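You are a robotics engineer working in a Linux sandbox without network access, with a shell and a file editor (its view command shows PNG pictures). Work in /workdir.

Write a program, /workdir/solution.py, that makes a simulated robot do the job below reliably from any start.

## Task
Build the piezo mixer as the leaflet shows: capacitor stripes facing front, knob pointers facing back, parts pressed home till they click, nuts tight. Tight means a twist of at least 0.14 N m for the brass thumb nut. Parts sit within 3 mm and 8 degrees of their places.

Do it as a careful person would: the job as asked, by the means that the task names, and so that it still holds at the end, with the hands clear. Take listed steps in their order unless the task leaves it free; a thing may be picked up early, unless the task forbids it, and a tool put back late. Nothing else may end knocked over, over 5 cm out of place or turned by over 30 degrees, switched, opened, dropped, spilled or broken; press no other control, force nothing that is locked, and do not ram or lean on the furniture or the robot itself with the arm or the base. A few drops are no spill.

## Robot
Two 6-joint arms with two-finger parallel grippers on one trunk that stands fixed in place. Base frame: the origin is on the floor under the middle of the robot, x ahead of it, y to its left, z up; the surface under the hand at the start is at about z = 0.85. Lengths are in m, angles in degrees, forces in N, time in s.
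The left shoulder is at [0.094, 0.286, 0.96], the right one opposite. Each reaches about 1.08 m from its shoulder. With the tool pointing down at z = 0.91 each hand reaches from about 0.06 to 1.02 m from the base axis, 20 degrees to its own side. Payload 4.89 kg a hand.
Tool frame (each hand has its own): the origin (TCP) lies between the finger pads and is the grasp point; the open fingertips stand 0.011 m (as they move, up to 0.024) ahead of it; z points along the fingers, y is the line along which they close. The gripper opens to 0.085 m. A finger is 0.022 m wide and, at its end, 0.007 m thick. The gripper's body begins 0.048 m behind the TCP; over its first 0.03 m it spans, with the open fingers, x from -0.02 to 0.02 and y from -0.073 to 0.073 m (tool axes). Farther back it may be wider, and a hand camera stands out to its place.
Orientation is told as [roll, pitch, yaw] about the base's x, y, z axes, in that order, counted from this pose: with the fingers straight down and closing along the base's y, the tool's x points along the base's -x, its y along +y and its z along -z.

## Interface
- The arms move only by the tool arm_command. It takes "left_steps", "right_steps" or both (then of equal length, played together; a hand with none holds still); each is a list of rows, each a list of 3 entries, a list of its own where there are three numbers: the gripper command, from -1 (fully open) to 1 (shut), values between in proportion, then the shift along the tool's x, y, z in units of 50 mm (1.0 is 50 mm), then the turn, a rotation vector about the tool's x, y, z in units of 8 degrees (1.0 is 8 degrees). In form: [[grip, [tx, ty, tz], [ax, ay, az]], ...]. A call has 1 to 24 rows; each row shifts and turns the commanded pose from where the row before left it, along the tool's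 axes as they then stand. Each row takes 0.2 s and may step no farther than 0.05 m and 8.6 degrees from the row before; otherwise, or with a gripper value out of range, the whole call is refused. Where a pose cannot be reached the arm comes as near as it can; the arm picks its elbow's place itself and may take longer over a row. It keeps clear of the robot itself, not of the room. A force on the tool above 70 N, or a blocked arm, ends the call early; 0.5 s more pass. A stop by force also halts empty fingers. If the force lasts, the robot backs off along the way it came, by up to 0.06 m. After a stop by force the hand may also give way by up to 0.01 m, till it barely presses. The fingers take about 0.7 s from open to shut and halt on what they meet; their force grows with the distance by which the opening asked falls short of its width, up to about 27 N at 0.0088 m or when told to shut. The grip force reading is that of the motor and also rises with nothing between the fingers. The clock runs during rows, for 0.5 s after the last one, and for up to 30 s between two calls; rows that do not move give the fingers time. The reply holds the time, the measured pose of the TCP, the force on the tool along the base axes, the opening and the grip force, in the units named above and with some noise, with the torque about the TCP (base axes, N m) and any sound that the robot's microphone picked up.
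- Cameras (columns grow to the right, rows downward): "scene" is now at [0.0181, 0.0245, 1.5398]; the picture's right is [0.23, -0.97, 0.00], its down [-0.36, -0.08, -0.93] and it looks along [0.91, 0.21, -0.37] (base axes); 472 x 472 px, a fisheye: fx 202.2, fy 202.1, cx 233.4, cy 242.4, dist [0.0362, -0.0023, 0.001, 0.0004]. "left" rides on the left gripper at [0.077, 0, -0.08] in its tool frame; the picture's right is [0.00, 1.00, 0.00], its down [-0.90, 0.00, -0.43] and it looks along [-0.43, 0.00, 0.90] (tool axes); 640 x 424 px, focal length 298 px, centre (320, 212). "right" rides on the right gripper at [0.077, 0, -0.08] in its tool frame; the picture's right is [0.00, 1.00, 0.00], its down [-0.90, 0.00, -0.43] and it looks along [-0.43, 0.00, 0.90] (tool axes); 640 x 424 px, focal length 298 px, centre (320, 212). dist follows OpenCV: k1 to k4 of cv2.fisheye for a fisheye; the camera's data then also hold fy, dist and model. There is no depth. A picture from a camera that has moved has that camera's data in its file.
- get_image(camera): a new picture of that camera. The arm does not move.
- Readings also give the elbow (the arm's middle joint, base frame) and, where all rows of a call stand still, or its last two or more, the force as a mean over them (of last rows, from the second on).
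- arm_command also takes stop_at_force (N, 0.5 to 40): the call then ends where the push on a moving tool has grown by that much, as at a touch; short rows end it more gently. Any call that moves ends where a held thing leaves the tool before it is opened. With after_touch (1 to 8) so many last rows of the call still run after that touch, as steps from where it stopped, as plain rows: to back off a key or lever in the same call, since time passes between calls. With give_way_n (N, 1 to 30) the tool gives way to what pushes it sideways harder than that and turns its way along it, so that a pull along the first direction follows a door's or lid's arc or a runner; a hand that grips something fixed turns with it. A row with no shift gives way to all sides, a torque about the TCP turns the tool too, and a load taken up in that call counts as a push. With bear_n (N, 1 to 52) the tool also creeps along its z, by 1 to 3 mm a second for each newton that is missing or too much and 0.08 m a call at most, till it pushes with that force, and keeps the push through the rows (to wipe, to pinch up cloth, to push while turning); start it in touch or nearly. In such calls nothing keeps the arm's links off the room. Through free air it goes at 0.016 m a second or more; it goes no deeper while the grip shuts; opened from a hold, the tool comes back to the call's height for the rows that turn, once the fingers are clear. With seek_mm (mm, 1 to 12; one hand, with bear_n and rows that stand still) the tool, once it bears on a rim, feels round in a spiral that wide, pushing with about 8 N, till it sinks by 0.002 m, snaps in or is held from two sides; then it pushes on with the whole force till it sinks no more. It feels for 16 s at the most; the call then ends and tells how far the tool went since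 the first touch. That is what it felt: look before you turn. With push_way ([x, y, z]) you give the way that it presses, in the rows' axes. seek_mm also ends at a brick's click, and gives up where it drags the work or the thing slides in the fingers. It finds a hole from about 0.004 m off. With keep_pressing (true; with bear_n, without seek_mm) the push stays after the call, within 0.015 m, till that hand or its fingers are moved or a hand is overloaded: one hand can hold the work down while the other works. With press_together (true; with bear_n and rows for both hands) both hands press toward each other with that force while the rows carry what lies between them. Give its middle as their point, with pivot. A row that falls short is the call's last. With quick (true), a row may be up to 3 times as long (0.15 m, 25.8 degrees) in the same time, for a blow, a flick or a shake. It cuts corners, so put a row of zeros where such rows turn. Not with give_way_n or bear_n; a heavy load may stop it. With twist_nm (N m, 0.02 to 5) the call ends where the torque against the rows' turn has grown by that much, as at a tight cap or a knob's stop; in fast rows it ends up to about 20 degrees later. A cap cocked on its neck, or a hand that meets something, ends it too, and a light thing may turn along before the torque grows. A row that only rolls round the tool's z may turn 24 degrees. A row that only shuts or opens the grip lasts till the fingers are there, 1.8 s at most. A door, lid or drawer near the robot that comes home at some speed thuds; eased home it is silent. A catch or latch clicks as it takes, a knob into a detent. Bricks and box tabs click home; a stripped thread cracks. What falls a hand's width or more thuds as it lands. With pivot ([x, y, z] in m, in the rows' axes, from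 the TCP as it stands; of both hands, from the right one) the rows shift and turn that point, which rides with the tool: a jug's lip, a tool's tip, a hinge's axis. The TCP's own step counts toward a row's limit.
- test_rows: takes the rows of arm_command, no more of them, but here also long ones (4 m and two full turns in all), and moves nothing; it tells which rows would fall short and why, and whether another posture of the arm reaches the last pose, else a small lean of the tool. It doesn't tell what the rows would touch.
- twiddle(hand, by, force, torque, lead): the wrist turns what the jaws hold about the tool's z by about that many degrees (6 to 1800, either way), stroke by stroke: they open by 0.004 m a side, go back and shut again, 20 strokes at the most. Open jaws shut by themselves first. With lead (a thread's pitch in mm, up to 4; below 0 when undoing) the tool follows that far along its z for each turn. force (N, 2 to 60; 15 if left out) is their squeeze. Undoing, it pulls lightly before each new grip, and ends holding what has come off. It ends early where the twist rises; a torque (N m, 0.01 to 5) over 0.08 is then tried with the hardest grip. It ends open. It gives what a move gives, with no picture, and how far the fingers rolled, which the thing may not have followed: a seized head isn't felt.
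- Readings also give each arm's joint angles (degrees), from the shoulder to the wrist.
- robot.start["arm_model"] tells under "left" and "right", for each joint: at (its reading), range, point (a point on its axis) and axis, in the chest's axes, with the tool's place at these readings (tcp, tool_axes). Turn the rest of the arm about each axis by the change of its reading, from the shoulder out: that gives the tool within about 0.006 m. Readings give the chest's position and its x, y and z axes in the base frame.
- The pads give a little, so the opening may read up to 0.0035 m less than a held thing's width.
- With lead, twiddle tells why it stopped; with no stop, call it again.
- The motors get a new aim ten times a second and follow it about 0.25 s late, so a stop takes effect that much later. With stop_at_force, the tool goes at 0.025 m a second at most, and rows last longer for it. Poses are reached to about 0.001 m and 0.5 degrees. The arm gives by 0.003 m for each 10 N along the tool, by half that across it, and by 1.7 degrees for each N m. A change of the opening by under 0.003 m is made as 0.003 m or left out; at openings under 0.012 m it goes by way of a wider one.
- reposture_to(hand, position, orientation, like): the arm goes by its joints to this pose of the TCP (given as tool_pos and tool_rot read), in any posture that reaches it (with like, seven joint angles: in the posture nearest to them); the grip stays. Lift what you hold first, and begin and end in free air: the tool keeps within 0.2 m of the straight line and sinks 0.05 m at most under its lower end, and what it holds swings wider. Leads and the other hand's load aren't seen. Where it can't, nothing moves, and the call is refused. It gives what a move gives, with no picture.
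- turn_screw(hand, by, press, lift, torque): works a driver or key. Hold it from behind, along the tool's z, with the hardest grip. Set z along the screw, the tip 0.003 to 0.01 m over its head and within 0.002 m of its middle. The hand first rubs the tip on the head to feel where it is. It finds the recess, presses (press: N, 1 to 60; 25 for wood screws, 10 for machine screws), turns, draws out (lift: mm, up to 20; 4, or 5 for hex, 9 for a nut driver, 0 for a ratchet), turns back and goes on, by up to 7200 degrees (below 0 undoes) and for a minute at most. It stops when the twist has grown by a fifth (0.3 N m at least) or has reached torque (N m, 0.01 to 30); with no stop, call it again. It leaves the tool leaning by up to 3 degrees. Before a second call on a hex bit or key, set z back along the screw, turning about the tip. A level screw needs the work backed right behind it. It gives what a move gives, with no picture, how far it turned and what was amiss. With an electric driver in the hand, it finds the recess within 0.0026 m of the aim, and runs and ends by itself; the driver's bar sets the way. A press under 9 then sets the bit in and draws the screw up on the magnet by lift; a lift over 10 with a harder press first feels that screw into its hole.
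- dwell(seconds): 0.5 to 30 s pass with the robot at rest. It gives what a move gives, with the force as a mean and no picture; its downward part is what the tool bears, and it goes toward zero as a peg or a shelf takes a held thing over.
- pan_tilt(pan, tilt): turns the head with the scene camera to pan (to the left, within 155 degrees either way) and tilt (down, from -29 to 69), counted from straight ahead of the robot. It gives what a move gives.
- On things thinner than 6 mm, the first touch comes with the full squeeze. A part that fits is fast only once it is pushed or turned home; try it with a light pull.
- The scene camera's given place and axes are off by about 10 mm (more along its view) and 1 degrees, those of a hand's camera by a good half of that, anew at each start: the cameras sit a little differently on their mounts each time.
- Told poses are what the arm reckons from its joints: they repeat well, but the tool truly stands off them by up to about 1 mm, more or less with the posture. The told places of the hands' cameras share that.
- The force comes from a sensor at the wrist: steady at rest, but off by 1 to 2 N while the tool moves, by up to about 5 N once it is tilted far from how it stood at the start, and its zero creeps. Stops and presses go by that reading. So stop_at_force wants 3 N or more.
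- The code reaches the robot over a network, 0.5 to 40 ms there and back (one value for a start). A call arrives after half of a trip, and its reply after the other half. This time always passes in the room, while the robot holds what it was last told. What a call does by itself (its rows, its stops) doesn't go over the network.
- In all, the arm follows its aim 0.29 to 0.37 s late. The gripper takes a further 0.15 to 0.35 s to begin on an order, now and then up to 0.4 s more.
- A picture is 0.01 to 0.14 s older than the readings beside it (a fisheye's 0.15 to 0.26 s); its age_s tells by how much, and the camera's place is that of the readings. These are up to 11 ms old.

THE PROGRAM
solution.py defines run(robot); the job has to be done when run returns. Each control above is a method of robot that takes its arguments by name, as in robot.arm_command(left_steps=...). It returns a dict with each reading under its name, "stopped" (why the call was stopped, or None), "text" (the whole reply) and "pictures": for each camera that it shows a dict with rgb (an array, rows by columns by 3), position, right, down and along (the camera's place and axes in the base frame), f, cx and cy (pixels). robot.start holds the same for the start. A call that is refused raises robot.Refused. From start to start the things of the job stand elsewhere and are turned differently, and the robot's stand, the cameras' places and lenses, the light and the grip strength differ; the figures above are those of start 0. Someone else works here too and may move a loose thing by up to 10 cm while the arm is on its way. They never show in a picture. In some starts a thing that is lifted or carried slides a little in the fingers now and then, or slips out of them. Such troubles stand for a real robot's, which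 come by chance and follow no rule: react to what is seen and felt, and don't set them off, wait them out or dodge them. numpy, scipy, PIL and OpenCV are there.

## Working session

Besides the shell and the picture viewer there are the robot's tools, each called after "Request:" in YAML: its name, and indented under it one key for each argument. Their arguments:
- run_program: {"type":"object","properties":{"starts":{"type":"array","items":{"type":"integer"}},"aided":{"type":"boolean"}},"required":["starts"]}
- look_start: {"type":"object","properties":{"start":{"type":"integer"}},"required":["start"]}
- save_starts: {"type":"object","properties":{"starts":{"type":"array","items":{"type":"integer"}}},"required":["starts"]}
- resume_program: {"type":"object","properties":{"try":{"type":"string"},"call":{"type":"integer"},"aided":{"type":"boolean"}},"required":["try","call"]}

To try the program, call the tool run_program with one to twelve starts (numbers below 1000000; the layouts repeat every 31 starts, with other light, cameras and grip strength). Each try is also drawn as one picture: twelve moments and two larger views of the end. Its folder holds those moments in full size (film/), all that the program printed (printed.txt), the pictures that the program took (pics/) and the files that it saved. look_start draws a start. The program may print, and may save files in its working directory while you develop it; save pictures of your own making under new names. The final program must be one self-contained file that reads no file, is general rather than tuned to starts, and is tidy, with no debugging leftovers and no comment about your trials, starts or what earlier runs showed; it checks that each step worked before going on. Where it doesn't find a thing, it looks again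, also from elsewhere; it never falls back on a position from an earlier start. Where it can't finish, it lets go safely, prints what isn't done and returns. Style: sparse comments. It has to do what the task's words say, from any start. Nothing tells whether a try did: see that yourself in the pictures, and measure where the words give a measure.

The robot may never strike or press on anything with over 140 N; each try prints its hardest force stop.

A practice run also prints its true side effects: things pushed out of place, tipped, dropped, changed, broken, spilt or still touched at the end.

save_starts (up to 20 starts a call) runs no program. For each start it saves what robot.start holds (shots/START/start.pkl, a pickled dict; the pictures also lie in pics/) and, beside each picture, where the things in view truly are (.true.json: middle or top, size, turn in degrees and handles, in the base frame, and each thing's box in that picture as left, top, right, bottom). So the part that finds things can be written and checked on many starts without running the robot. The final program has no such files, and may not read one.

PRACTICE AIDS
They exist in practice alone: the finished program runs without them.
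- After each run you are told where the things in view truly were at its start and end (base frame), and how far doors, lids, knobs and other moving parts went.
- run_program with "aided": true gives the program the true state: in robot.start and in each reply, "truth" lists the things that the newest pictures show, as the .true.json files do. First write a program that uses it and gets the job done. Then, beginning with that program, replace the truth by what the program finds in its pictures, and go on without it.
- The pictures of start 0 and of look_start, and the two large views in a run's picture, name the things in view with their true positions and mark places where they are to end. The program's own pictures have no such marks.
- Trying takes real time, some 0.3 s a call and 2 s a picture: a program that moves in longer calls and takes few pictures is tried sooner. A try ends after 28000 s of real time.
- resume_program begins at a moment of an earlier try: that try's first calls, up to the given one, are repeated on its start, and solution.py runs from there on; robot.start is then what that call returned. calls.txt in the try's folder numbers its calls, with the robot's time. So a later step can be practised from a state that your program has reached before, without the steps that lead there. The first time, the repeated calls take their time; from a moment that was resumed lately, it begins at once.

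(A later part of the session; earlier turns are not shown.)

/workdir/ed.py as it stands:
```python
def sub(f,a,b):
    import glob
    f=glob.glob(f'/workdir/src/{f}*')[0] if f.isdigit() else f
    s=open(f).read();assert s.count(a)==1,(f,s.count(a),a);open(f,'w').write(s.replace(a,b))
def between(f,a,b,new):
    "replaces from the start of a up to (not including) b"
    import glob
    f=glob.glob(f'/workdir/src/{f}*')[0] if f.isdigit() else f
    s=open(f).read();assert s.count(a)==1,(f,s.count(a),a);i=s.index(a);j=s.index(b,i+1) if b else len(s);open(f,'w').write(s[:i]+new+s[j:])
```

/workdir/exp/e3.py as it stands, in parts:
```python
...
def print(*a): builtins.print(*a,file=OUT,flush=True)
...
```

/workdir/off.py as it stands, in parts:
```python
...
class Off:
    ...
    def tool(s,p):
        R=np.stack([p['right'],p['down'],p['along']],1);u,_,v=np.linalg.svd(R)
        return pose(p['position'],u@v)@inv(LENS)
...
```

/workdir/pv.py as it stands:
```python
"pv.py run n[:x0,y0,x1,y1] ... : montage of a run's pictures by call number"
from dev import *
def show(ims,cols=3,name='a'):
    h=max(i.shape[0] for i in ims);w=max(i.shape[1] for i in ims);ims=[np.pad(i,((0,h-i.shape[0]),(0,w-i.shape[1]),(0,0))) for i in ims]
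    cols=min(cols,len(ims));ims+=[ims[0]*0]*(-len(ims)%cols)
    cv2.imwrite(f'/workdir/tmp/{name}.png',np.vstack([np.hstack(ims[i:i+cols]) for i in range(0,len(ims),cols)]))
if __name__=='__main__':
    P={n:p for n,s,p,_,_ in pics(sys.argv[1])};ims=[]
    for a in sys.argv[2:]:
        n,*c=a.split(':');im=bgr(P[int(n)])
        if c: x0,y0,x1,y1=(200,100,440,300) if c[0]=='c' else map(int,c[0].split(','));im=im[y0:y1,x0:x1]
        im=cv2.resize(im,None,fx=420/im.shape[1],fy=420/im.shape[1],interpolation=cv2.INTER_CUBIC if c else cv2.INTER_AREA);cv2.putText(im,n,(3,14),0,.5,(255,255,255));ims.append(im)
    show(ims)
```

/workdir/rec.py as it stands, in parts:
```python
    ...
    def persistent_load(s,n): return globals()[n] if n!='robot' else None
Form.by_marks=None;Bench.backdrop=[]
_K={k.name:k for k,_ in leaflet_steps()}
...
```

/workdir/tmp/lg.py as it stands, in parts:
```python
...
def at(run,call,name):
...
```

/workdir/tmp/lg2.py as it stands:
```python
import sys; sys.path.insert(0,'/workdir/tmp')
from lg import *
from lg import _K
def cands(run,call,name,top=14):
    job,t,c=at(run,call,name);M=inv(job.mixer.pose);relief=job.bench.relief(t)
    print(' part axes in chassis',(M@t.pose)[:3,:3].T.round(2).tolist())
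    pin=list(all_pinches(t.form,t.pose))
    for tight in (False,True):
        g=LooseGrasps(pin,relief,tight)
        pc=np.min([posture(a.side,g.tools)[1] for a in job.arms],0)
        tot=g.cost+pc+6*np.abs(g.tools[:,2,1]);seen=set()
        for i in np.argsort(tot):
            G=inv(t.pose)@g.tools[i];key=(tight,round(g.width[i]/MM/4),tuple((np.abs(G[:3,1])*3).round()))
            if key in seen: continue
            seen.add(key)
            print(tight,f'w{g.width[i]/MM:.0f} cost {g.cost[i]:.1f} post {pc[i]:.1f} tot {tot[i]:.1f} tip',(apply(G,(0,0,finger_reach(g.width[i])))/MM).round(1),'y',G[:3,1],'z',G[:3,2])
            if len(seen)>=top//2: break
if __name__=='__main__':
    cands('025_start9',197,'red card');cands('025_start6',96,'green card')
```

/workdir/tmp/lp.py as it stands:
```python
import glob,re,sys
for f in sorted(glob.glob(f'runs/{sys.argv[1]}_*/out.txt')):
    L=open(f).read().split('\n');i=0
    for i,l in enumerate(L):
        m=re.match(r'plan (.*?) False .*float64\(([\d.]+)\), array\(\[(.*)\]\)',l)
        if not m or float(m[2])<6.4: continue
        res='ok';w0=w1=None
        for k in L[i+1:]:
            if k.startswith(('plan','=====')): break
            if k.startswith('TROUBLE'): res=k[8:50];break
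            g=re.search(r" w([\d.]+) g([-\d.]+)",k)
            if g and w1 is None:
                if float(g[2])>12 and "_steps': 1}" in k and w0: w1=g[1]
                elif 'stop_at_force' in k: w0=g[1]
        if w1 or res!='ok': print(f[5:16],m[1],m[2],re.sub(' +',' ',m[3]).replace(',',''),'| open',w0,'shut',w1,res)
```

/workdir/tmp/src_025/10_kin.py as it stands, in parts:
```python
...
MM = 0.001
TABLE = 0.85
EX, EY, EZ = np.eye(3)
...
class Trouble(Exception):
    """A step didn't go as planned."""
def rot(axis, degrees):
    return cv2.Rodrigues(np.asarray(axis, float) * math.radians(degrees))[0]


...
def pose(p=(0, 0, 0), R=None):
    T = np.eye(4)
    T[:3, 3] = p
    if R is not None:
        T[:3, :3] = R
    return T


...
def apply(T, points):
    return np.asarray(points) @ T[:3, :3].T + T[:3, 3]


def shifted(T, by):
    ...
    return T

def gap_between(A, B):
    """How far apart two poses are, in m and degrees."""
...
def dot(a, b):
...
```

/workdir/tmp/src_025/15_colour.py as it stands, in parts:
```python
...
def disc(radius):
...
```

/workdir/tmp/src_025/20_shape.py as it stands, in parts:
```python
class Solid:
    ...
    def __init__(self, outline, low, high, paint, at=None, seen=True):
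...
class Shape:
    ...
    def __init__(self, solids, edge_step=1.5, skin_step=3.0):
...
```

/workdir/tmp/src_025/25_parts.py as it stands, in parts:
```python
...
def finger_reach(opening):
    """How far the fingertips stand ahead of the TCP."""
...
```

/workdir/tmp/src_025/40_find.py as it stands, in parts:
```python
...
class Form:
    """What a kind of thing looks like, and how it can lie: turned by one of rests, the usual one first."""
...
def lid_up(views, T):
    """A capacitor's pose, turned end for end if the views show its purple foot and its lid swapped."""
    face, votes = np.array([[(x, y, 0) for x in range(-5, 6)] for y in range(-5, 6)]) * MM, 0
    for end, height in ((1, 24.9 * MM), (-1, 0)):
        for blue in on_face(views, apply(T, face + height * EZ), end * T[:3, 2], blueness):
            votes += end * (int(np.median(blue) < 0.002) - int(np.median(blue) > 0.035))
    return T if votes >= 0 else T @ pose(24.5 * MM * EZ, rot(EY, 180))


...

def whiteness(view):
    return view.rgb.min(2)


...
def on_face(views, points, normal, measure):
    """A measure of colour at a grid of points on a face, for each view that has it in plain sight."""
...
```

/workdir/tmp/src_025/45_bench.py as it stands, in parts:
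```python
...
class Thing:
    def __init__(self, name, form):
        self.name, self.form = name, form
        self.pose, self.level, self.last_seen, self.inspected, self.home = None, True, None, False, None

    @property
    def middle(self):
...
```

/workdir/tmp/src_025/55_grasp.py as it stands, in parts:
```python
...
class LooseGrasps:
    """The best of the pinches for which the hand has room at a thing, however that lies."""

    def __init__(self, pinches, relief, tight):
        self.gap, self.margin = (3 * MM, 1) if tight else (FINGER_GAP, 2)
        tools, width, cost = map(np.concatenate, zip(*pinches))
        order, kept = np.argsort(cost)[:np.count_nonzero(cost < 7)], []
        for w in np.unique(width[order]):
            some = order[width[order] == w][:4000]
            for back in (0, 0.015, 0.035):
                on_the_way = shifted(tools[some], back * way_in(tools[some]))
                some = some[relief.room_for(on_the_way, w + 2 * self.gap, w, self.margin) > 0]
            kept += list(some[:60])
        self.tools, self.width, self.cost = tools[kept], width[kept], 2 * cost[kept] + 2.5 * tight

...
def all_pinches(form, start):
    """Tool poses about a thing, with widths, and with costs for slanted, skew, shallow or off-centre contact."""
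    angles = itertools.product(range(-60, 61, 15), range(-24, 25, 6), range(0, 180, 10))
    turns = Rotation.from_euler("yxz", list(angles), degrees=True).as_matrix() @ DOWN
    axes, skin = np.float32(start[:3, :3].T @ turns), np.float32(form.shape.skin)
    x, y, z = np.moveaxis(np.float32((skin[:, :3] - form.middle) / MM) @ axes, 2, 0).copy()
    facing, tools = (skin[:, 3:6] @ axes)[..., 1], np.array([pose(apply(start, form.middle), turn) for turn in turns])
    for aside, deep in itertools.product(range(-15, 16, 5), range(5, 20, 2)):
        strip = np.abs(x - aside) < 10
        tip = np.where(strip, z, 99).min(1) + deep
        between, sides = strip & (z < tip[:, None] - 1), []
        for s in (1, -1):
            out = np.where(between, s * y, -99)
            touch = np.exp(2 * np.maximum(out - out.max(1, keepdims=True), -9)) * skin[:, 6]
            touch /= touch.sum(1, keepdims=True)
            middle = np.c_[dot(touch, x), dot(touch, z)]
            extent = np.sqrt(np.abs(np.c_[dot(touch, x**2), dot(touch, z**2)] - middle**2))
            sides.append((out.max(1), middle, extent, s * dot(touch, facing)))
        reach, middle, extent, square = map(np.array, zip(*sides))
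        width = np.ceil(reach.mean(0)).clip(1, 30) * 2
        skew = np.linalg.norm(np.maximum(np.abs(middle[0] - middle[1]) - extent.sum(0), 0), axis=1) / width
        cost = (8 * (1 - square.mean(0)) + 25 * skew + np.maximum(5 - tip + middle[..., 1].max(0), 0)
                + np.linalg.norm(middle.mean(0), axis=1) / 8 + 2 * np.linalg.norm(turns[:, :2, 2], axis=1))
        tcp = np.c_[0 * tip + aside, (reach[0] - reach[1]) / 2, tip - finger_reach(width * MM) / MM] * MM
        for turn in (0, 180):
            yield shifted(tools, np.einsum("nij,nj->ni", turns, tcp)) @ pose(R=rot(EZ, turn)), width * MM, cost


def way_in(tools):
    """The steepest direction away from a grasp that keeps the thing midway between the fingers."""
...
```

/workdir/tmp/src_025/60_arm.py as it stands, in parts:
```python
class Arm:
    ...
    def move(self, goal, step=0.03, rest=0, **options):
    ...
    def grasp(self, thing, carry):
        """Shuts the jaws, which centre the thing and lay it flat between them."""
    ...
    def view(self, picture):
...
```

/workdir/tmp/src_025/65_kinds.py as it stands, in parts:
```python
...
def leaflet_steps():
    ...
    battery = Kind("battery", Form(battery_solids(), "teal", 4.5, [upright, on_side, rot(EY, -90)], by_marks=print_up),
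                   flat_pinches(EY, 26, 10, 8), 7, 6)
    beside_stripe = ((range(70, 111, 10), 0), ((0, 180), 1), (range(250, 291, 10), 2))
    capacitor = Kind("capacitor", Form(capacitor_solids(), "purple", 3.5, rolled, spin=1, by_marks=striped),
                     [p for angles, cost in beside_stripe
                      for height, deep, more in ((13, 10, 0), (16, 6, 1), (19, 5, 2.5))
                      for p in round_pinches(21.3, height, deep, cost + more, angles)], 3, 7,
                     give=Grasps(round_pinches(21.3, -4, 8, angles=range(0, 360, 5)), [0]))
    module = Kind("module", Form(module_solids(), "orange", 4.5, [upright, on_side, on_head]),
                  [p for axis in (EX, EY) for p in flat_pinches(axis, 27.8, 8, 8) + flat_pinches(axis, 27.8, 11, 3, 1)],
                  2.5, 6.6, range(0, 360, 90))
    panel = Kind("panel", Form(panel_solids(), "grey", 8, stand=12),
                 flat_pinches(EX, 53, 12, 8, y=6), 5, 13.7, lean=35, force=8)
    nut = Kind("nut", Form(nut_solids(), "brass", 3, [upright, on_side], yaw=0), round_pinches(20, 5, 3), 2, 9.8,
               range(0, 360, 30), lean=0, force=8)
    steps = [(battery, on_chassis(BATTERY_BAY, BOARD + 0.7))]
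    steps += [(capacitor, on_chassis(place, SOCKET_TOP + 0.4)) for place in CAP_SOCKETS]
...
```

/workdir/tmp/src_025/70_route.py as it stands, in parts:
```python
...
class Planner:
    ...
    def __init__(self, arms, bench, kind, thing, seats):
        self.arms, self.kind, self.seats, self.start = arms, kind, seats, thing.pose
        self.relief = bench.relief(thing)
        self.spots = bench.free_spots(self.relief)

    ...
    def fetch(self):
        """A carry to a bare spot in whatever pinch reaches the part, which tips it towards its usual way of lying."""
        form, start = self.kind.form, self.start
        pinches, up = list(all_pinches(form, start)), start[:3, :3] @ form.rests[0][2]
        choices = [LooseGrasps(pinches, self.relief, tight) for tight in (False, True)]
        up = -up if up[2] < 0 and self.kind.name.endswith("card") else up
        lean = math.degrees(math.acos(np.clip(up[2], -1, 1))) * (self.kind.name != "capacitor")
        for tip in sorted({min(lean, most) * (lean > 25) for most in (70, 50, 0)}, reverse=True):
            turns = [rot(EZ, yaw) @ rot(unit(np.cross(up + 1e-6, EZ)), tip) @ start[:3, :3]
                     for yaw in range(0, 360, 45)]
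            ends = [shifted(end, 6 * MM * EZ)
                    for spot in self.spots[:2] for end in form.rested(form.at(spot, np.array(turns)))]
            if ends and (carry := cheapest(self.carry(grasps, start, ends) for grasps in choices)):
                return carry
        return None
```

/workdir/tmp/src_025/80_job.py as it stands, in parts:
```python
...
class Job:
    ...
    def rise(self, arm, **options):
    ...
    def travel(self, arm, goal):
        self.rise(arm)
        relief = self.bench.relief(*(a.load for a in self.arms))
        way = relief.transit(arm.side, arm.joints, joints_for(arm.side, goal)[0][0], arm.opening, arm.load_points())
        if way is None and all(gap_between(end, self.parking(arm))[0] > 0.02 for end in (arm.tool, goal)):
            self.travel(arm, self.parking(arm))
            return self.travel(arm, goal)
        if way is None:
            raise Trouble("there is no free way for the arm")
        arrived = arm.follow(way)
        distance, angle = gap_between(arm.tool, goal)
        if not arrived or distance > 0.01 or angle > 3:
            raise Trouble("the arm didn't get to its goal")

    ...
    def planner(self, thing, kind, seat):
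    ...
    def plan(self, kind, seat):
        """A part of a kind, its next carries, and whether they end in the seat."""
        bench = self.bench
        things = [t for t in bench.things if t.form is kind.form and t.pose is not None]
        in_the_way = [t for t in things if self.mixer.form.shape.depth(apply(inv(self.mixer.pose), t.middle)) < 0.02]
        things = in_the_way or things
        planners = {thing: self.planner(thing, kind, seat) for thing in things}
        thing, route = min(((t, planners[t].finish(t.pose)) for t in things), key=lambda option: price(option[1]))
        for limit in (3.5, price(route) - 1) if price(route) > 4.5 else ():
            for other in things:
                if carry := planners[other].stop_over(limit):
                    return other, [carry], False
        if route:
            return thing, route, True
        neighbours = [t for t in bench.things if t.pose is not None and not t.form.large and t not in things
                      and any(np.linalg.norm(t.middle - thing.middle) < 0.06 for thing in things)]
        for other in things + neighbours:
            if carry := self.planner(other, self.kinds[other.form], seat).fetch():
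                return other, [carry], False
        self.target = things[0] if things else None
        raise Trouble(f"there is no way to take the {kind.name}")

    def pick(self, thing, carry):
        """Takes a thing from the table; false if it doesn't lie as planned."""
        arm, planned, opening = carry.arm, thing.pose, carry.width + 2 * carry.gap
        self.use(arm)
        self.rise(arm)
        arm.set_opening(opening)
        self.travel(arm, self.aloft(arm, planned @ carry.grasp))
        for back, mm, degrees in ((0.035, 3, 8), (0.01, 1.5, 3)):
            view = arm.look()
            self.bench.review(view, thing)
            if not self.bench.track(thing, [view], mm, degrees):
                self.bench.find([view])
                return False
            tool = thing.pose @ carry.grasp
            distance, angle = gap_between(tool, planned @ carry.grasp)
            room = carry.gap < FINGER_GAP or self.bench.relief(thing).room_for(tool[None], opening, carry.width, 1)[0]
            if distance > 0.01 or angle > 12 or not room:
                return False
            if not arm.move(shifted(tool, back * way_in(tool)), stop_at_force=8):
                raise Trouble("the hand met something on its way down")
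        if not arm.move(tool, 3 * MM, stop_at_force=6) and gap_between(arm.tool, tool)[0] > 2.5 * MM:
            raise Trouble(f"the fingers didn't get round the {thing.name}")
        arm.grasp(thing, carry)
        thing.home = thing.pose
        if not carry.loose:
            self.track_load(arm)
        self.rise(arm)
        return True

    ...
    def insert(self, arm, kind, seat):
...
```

```bash
cd /workdir; export OMP_NUM_THREADS=1 PYTHONPATH=/workdir:$PYTHONPATH; python - <<'E'
from ed import *
sub('40','''    return T if votes >= 0 else T @ pose(24.5 * MM * EZ, rot(EY, 180))
''','''    turned = T @ pose(24.5 * MM * EZ, rot(EY, 180))
    return turned if votes < 0 and apply(turned, -4 * MM * EZ)[2] > TABLE else T
''')
sub('40','''def whiteness(view):''','''def pins_down(views, T):
    """The module's pose, turned over if the views show its pins, as four dark specks, on the other face."""
    near = np.array(list(itertools.product(range(-2, 3), range(-2, 3), [0])))
    grid, votes = np.array([near + (x, y, 0) for x in (-9, 0, 9) for y in (-9, 0, 9)]) * MM, 0
    for end, height in ((1, 16.5 * MM), (-1, 0)):
        for dark in on_face(views, apply(T, grid + height * EZ), end * T[:3, 2], specks):
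            pins = np.median(dark[[0, 2, 6, 8]].max(1)) - np.median(dark[[1, 3, 4, 5, 7]].max(1))
            votes += end * (3 * int(pins > 0.08) - int(pins < 0.03))
    return T @ pose(16.5 * MM * EZ, rot(EX, 180)) if votes > 0 else T


def specks(view):
    return cv2.morphologyEx(np.log(view.rgb[..., 0] + 20), cv2.MORPH_BLACKHAT, disc(3))


def whiteness(view):''')
sub('65','''[upright, on_side, on_head]),''','''[upright, on_side, on_head], by_marks=pins_down),''')
sub('45','''        self.pose, self.level, self.last_seen, self.inspected, self.home = None, True, None, False, None
''','''        self.pose, self.level, self.last_seen, self.inspected, self.home = None, True, None, False, None
        self.misses = np.zeros((0, 3))  # closing directions of pinches that failed to lift it
''')
sub('55','''    def __init__(self, pinches, relief, tight):''','''    def __init__(self, pinches, misses, relief, tight):''')
sub('55','''        order, kept = np.argsort(cost)[:np.count_nonzero(cost < 7)], []
''','''        usable, kept = np.flatnonzero(cost < 8), []
        cost = cost + 2 * (np.abs(tools[:, :3, 1] @ misses.T) > 0.85).sum(1)
        order = usable[np.argsort(cost[usable])]
''')
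sub('55','''25 * skew + np.maximum(5 - tip''','''25 * skew + 1.5 * np.maximum(5 - tip''')
sub('70','''        self.arms, self.kind, self.seats, self.start = arms, kind, seats, thing.pose
''','''        self.arms, self.kind, self.seats, self.start, self.misses = arms, kind, seats, thing.pose, thing.misses
''')
sub('70','''LooseGrasps(pinches, self.relief, tight)''','''LooseGrasps(pinches, self.misses, self.relief, tight)''')
sub('80','''        thing, route = min(((t, planners''','''        for thing in things:
            if len(thing.misses) > 1 and not thing.form.large and (carry := planners[thing].fetch()):
                return thing, [carry], False
        thing, route = min(((t, planners''')
sub('80','''            if not arm.move(shifted(tool, back * way_in(tool)), stop_at_force=8):
                raise Trouble("the hand met something on its way down")
        if not arm.move(tool, 3 * MM, stop_at_force=6) and gap_between(arm.tool, tool)[0] > 2.5 * MM:
            raise Trouble(f"the fingers didn't get round the {thing.name}")
        arm.grasp(thing, carry)
        thing.home = thing.pose
''','''            if not arm.move(shifted(tool, back * way_in(tool)), stop_at_force=8):
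                thing.misses = np.r_[thing.misses, [tool[:3, 1]]]
                raise Trouble("the hand met something on its way down")
        thing.misses = np.r_[thing.misses, [tool[:3, 1]]]
        if not arm.move(tool, 3 * MM, stop_at_force=6) and gap_between(arm.tool, tool)[0] > 2.5 * MM:
            raise Trouble(f"the fingers didn't get round the {thing.name}")
        arm.grasp(thing, carry)
        thing.home = thing.pose
''')
sub('80','''        self.rise(arm)
        return True

    def track_load''','''        self.rise(arm)
        thing.misses = thing.misses[:0]
        return True

    def track_load''')
sub('rec.py',"Form.by_marks=None;","Thing.misses=np.zeros((0,3));Form.by_marks=None;")
sub('tmp/lg2.py',"LooseGrasps(pin,relief","LooseGrasps(pin,t.misses,relief")
E
cat > tmp/lg3.py <<'E'
import sys; sys.path.insert(0,'/workdir/tmp')
from lg import *
from lg import _K
for run,call,name in (('025_start9',197,'red card'),('025_start9',211,'red card'),('025_start6',96,'green card'),('025_start13',51,'red card'))[int(sys.argv[1])::2]:
    job,t,c=at(run,call,name)
    for i in range(3):
        t.misses=np.r_[t.misses,[(t.pose@c.grasp)[:3,1]]]
        c=job.planner(t,_K[name],np.eye(4)).fetch();G=c.grasp
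        print('   ',c.arm.side,f'cost {c.cost:.1f} gap {c.gap/MM:.0f} w {c.width/MM:.0f} tip',(apply(G,(0,0,finger_reach(c.width)))/MM).round(1),'y',G[:3,1],'z',G[:3,2])
E
python tmp/lg3.py 0 > tmp/o0 & python tmp/lg3.py 1 > tmp/o1; wait; cat tmp/o0 tmp/o1
```

```text
025_start9 197 red card left cost 8.2 gap 5 w 44 tip [-119.2    3.8   21.1] part [-104.9   -1.4   26.1] z [ 0. -0. -1.] y [-0.49 -0.87 -0.  ] 6.0s
    left cost 10.9 gap 5 w 30 tip [-2.4  0.  13.4] y [-0.22 -0.    0.98] z [-0.98  0.01 -0.22]
    left cost 12.2 gap 5 w 44 tip [-5.1  5.4 24.5] y [-0.01 -0.87  0.5 ] z [-1.    0.01 -0.01]
    left cost 14.6 gap 3 w 36 tip [ 0.9 -0.9 25.5] y [0.   0.98 0.18] z [-1.    0.01 -0.01]
025_start6 96 green card right cost 19.1 gap 3 w 42 tip [25.7 -1.3 35.3] part [12.7  2.4 26.9] z [ 0.66 -0.25 -0.7 ] y [-0.45 -0.89 -0.1 ] 3.9s
    right cost 19.2 gap 3 w 38 tip [ 0.5  1.6 25.9] y [-0.02  0.97 -0.26] z [ 0.96 -0.05 -0.26]
    left cost 21.1 gap 3 w 24 tip [ 1.4 15.4 16.3] y [0.42 0.06 0.9 ] z [ 0.91 -0.01 -0.42]
    right cost 23.1 gap 3 w 42 tip [-0.5 -3.4 25.8] y [-0.15 -0.89 -0.43] z [ 0.94 -0.26  0.21]
025_start9 211 red card left cost 7.7 gap 5 w 44 tip [-113.5    4.3   19.4] part [-99.3  -0.9  26.6] z [ 0. -0. -1.] y [-0.49 -0.87 -0.  ] 6.2s
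    left cost 9.7 gap 5 w 30 tip [-0.8  0.  13.9] y [0.   0.01 1.  ] z [ 1.  0. -0.]
    left cost 11.7 gap 5 w 44 tip [ 7.2 -5.3 24.6] y [0.   0.87 0.49] z [ 1.  0. -0.]
    left cost 13.7 gap 5 w 30 tip [-0.8  0.  13.9] y [0.   0.01 1.  ] z [ 1.  0. -0.]
025_start13 51 red card left cost 14.3 gap 5 w 42 tip [-80.4   5.3  25.3] part [-68.3  -3.5  29.1] z [-0.13 -0.16 -0.98] y [ 0.6   0.77 -0.21] 4.5s
    left cost 18.3 gap 5 w 42 tip [7.5 8.7 0. ] y [0.04 0.77 0.64] z [ 0.97 -0.19  0.17]
    left cost 19.8 gap 3 w 44 tip [-4.2 -4.8  2.6] y [ 0.08  0.84 -0.53] z [ 0.85 -0.33 -0.4 ]
    left cost 22.3 gap 5 w 42 tip [7.5 8.7 0. ] y [0.04 0.77 0.64] z [ 0.97 -0.19  0.17]
```

```bash
cd /workdir; export OMP_NUM_THREADS=1 PYTHONPATH=/workdir:$PYTHONPATH; python - <<'E'
from ed import *
sub('55',"""sides.append((out.max(1), middle, extent, s * dot(touch, facing)))""","""sides.append((out.max(1), middle, extent, ((out > out.max(1, keepdims=True) - 1) * s * facing).max(1)))""")
sub('55',"cost = (8 * (1 - square","cost = (14 * (1 - square")
sub('55',"@ misses.T) > 0.85)","@ misses.T) > 0.9)")
sub('55',"+ 2.5 * tight","+ 2 * tight")
E
python tmp/lg3.py 0 > tmp/o0 & python tmp/lg3.py 1 > tmp/o1; wait; cat tmp/o0 tmp/o1; (python tmp/lg.py 0 > tmp/o0 & python tmp/lg.py 1 > tmp/o1; wait; cat tmp/o0 tmp/o1 | cut -c1-170)
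```

```text
025_start9 197 red card left cost 4.9 gap 3 w 40 tip [-109.9   -1.4   19.1] part [-104.9   -1.4   26.1] z [ 0. -0. -1.] y [-0.02  1.   -0.  ] 7.2s
    left cost 6.8 gap 5 w 46 tip [-5.1  3.5 19.8] y [-0.01 -0.87  0.5 ] z [-1.    0.01 -0.01]
    left cost 8.9 gap 3 w 40 tip [-7.   0.  15.3] y [0.01 1.   0.  ] z [-1.    0.01 -0.01]
    left cost 10.1 gap 5 w 28 tip [ 1.  -5.  13.9] y [-0.01 -0.    1.  ] z [-1.    0.01 -0.01]
025_start6 96 green card left cost 15.9 gap 3 w 38 tip [13.   4.3 31.6] part [12.7  2.4 26.9] z [ 0. -0. -1.] y [ 0.12  0.99 -0.  ] 4.6s
    right cost 19.6 gap 3 w 38 tip [ 0.2  1.3 22.3] y [-0.1   0.91 -0.4 ] z [ 0.87 -0.11 -0.47]
    left cost 19.9 gap 3 w 38 tip [-3.9  1.9 12.9] y [0.07 0.99 0.09] z [ 0.86 -0.01 -0.51]
    right cost 20.2 gap 3 w 24 tip [-1.5 -4.6 16.9] y [-0.42  0.11 -0.9 ] z [ 0.86 -0.28 -0.43]
025_start9 211 red card left cost 5.7 gap 3 w 40 tip [-109.3   -1.    21.4] part [-99.3  -0.9  26.6] z [ 0. -0. -1.] y [-0.02  1.   -0.  ] 7.0s
    left cost 8.5 gap 5 w 30 tip [-0.8  0.  13.9] y [0.   0.01 1.  ] z [ 1.  0. -0.]
    left cost 9.1 gap 3 w 46 tip [ 5.2 -3.4 19.9] y [0.   0.87 0.49] z [ 1.  0. -0.]
    left cost 9.7 gap 3 w 40 tip [ 5.2  0.  20.4] y [ 0.   -1.    0.01] z [ 1.  0. -0.]
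025_start13 51 red card right cost 14.8 gap 3 w 44 tip [-76.3   0.4  23.7] part [-68.3  -3.5  29.1] z [ 0.18 -0.21 -0.96] y [ 0.46  0.88 -0.1 ] 4.4s
    left cost 18.2 gap 3 w 44 tip [-4.2 -4.8  2.6] y [ 0.08  0.84 -0.53] z [ 0.85 -0.33 -0.4 ]
    right cost 18.8 gap 3 w 44 tip [7.7 3.7 4.4] y [-0.01  0.88  0.48] z [ 0.86 -0.24  0.46]
    left cost 22.2 gap 3 w 44 tip [-4.2 -4.8  2.6] y [ 0.08  0.84 -0.53] z [ 0.85 -0.33 -0.4 ]
024_start1 132 capacitor left cost 11.8 gap 5 w 20 tip [ 57.5 -76.4  35.6] part [ 53.4 -61.9  26.6] z [ 0. -0. -1.] y [ 0.96  0.28 -0.  ] 4.0s
024_start1 399 capacitor left cost 2.7 gap 5 w 22 tip [-17.5  54.1  35.2] part [-12.5  53.8  32.2] z [ 0. -0. -1.] y [ 0.07  1.   -0.  ] 4.1s
024_start12 197 green knob left cost 4.9 gap 5 w 22 tip [-18.  -51.1  64.8] part [-19.6 -51.5  70.8] z [ 0.24  0.09 -0.97] y [-0.34  0.94  0.  ] 4.3s
024_start12 261 black knob left cost 6.5 gap 5 w 28 tip [70.7 -6.2 68.6] part [ 71.  -14.9  75.1] z [ 0.   -0.26 -0.97] y [-1. -0.  0.] 9.2s
024_start16 52 battery right cost 11.2 gap 5 w 28 tip [-52.1  89.9  24.7] part [-56.1  80.2  25.1] z [ 0.29  0.15 -0.94] y [-0.89  0.41 -0.21] 7.2s
024_start16 71 battery right cost 12.7 gap 3 w 54 tip [-86.5  97.3   4.2] part [-85.2  97.7   8.4] z [-0.1  -0.03 -0.99] y [-0.96 -0.26  0.1 ] 5.0s
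024_start16 256 green card left cost 2.2 gap 5 w 40 tip [ 240.5 -246.8    0.5] part [ 234.9 -255.1    5.7] z [-0.  0. -1.] y [ 0.85 -0.53 -0.  ] 5.0s
024_start16 310 green card left cost 5.7 gap 5 w 36 tip [-20.9   2.   27.6] part [-20.9   2.   30.9] z [-0.  0. -1.] y [ 0.99  0.15 -0.  ] 5.0s
024_start16 413 blue card left cost 9.7 gap 3 w 40 tip [22.1  0.5 29.2] part [17.1  1.4 30.9] z [-0.04 -0.1  -0.99] y [ 0.37  0.92 -0.1 ] 4.7s
024_start24 73 capacitor right cost 2.4 gap 5 w 34 tip [-18.5  53.5  19.7] part [-18.4  54.   28.3] z [-0. -0. -1.] y [-0.1 -1.   0. ] 6.0s
024_start24 230 yellow card right cost 5.7 gap 5 w 36 tip [-54.5   3.9  27.6] part [-54.5   3.9  30.9] z [-0.  0. -1.] y [-1.   -0.08  0.  ] 5.0s
024_start24 243 yellow card left cost 5.7 gap 5 w 38 tip [-56.    6.6  27.6] part [-56.    6.6  30.9] z [-0.  0. -1.] y [-1.   0.1  0. ] 5.1s
024_start24 362 green card right cost 9.4 gap 3 w 40 tip [-22.7   5.8  33.3] part [-22.7   6.4  32.8] z [-0.  0. -1.] y [-0.1 -1.  -0. ] 3.7s
024_start24 378 green card left cost 12.5 gap 3 w 42 tip [ -7.9 -33.5  44.2] part [-19.2 -25.7  36.6] z [ 0.23 -0.11 -0.97] y [-0.43 -0.9  -0.  ] 4.2s
024_start5 151 green card right cost 10.1 gap 3 w 42 tip [-12.1  15.   25.6] part [-18.3   1.   30.9] z [-0. -0. -1.] y [-0.81  0.59 -0.  ] 4.6s
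024_start5 159 green card left cost 7.5 gap 3 w 40 tip [-7.1  2.3 26.6] part [-18.4   2.4  29.8] z [ 0.27 -0.08 -0.96] y [-0.07  0.99 -0.1 ] 4.7s
024_start5 171 green card left cost 6.5 gap 3 w 42 tip [-9.5  6.9 25.4] part [-19.5   5.8  30.9] z [ 0.03 -0.1  -0.99] y [-0.24  0.97 -0.1 ] 4.6s
024_start5 181 green card left cost 6.6 gap 3 w 42 tip [-14.    6.1  25.4] part [-19.1   6.5  30.8] z [ 0.01 -0.1  -0.99] y [-0.07  0.99 -0.1 ] 4.7s
024_start5 194 green card left cost 5.2 gap 5 w 40 tip [-16.6  10.7  25.3] part [-21.6  11.1  30.9] z [ 0.01 -0.1  -0.99] y [-0.07  0.99 -0.1 ] 4.6s
024_start5 290 blue card left cost 6.5 gap 3 w 40 tip [18.7 13.1 28. ] part [13.7 12.9 29.4] z [-0. -0. -1.] y [-0.06  1.   -0.  ] 4.6s
024_start10 220 red knob left cost 16.1 gap 3 w 24 tip [-49.3 -39.3  63.8] part [-58.9 -36.5  70.6] z [-0.02 -0.1  -0.99] y [-0.18 -0.98  0.1 ] 4.7s
024_start10 291 yellow knob left cost 6.6 gap 5 w 20 tip [-49.1 -41.7  69. ] part [-56.2 -41.4  71.2] z [ 0.5  -0.   -0.87] y [-0.01 -1.    0.  ] 4.0s
024_start14 117 yellow card left cost 10.2 gap 3 w 44 tip [-45.8   2.6  25.4] part [-54.7  -2.   30.8] z [ 0.05 -0.09 -0.99] y [-0.5   0.86 -0.1 ] 5.7s
024_start20 140 red knob left cost 22.8 gap 3 w 14 tip [-96.6 -33.5  64.3] part [-94.9 -47.2  70.9] z [ 0.05 -0.25 -0.97] y [0.98 0.19 0.  ] 4.3s
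024_start3 253 module left cost 9.2 gap 5 w 28 tip [-397.6   44.1   13.6] part [-393.    45.6   11.4] z [-0.67 -0.22 -0.71] y [-0.31  0.95 -0.  ] 3.9s
024_start3 293 module right cost 7.1 gap 5 w 30 tip [79.3 -5.3 36.1] part [ 79.1 -11.4  39.4] z [ 0.01  0.26 -0.97] y [-1.    0.03 -0.  ] 6.4s
024_start8 41 capacitor left cost 0.5 gap 5 w 34 tip [-21.8  95.9  15.3] part [-21.2  90.9  22.8] z [ 0.  0. -1.] y [-0.98 -0.18 -0.  ] 6.3s
024_start8 217 module left cost 1.0 gap 5 w 30 tip [80.7  8.9 30.1] part [80.7  8.9 36.6] z [ 0.  0. -1.] y [-0.99  0.17 -0.  ] 7.3s
024_start8 341 red card left cost 1.8 gap 5 w 42 tip [-61.5  61.7  20.2] part [-61.5  61.8  26.5] z [-0.  0. -1.] y [-0.01  1.    0.  ] 5.6s
```

```bash
cd /workdir; cat build.py
```

```text
import os,sys,glob,pickle,numpy as np
# build.py final | debug [start=steps ...]   (steps as np.r_ takes them; other starts do all)
mode=sys.argv[1]
src=''.join(open(f).read() for f in sorted(glob.glob('/workdir/src/*.py')))
if mode=='final':
    src=''.join(l for l in src.splitlines(True) if not l.lstrip().startswith('dbg('))
else:
    plans=[]
    for a in sys.argv[2:]:
        starts,steps=a.split('=');steps,_,drops=steps.partition('/')
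        for s in starts.split(','):
            st=pickle.load(open(f'/workdir/shots/{int(s)%31}/start.pkl','rb'))
            plans.append(([float(x) for x in (*st['left_tool_pos'],*st['right_tool_pos'])],(eval(f'np.r_[{steps}]').tolist(),eval(f'np.r_[{drops or 0}]').tolist())))
    src+=open('/workdir/exp/logged.py').read()+(open(os.environ['EXTRA']).read() if 'EXTRA' in os.environ else '')+f'\nPLANS = {plans}\n\nrun = logged(run)\n'
compile(src,'s','exec');open('/workdir/solution.py','w').write(src);print(len(src.splitlines()),'lines')
```

```bash
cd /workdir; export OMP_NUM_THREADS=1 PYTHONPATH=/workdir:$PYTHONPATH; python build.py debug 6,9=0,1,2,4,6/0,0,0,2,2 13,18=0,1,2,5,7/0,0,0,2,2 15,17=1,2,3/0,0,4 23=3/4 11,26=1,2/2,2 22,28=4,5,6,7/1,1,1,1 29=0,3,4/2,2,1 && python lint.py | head
```

```text
2448 lines
unused def persistent_id
unused attr _p
unused local CHECKPOINT {'done'}
max line 957 16 over 120; 11 over 130
[1009, 1119, 1169, 1183, 1201, 1214, 1216, 1219, 1999, 2057, 2067, 2096, 2115, 2144, 2191, 2254, 2266, 2277, 2281, 2302, 2309, 2320, 2321, 2322, 2323, 2329, 2333, 2335, 2338, 2352, 2361, 2380, 2381, 2427, 2438]
```

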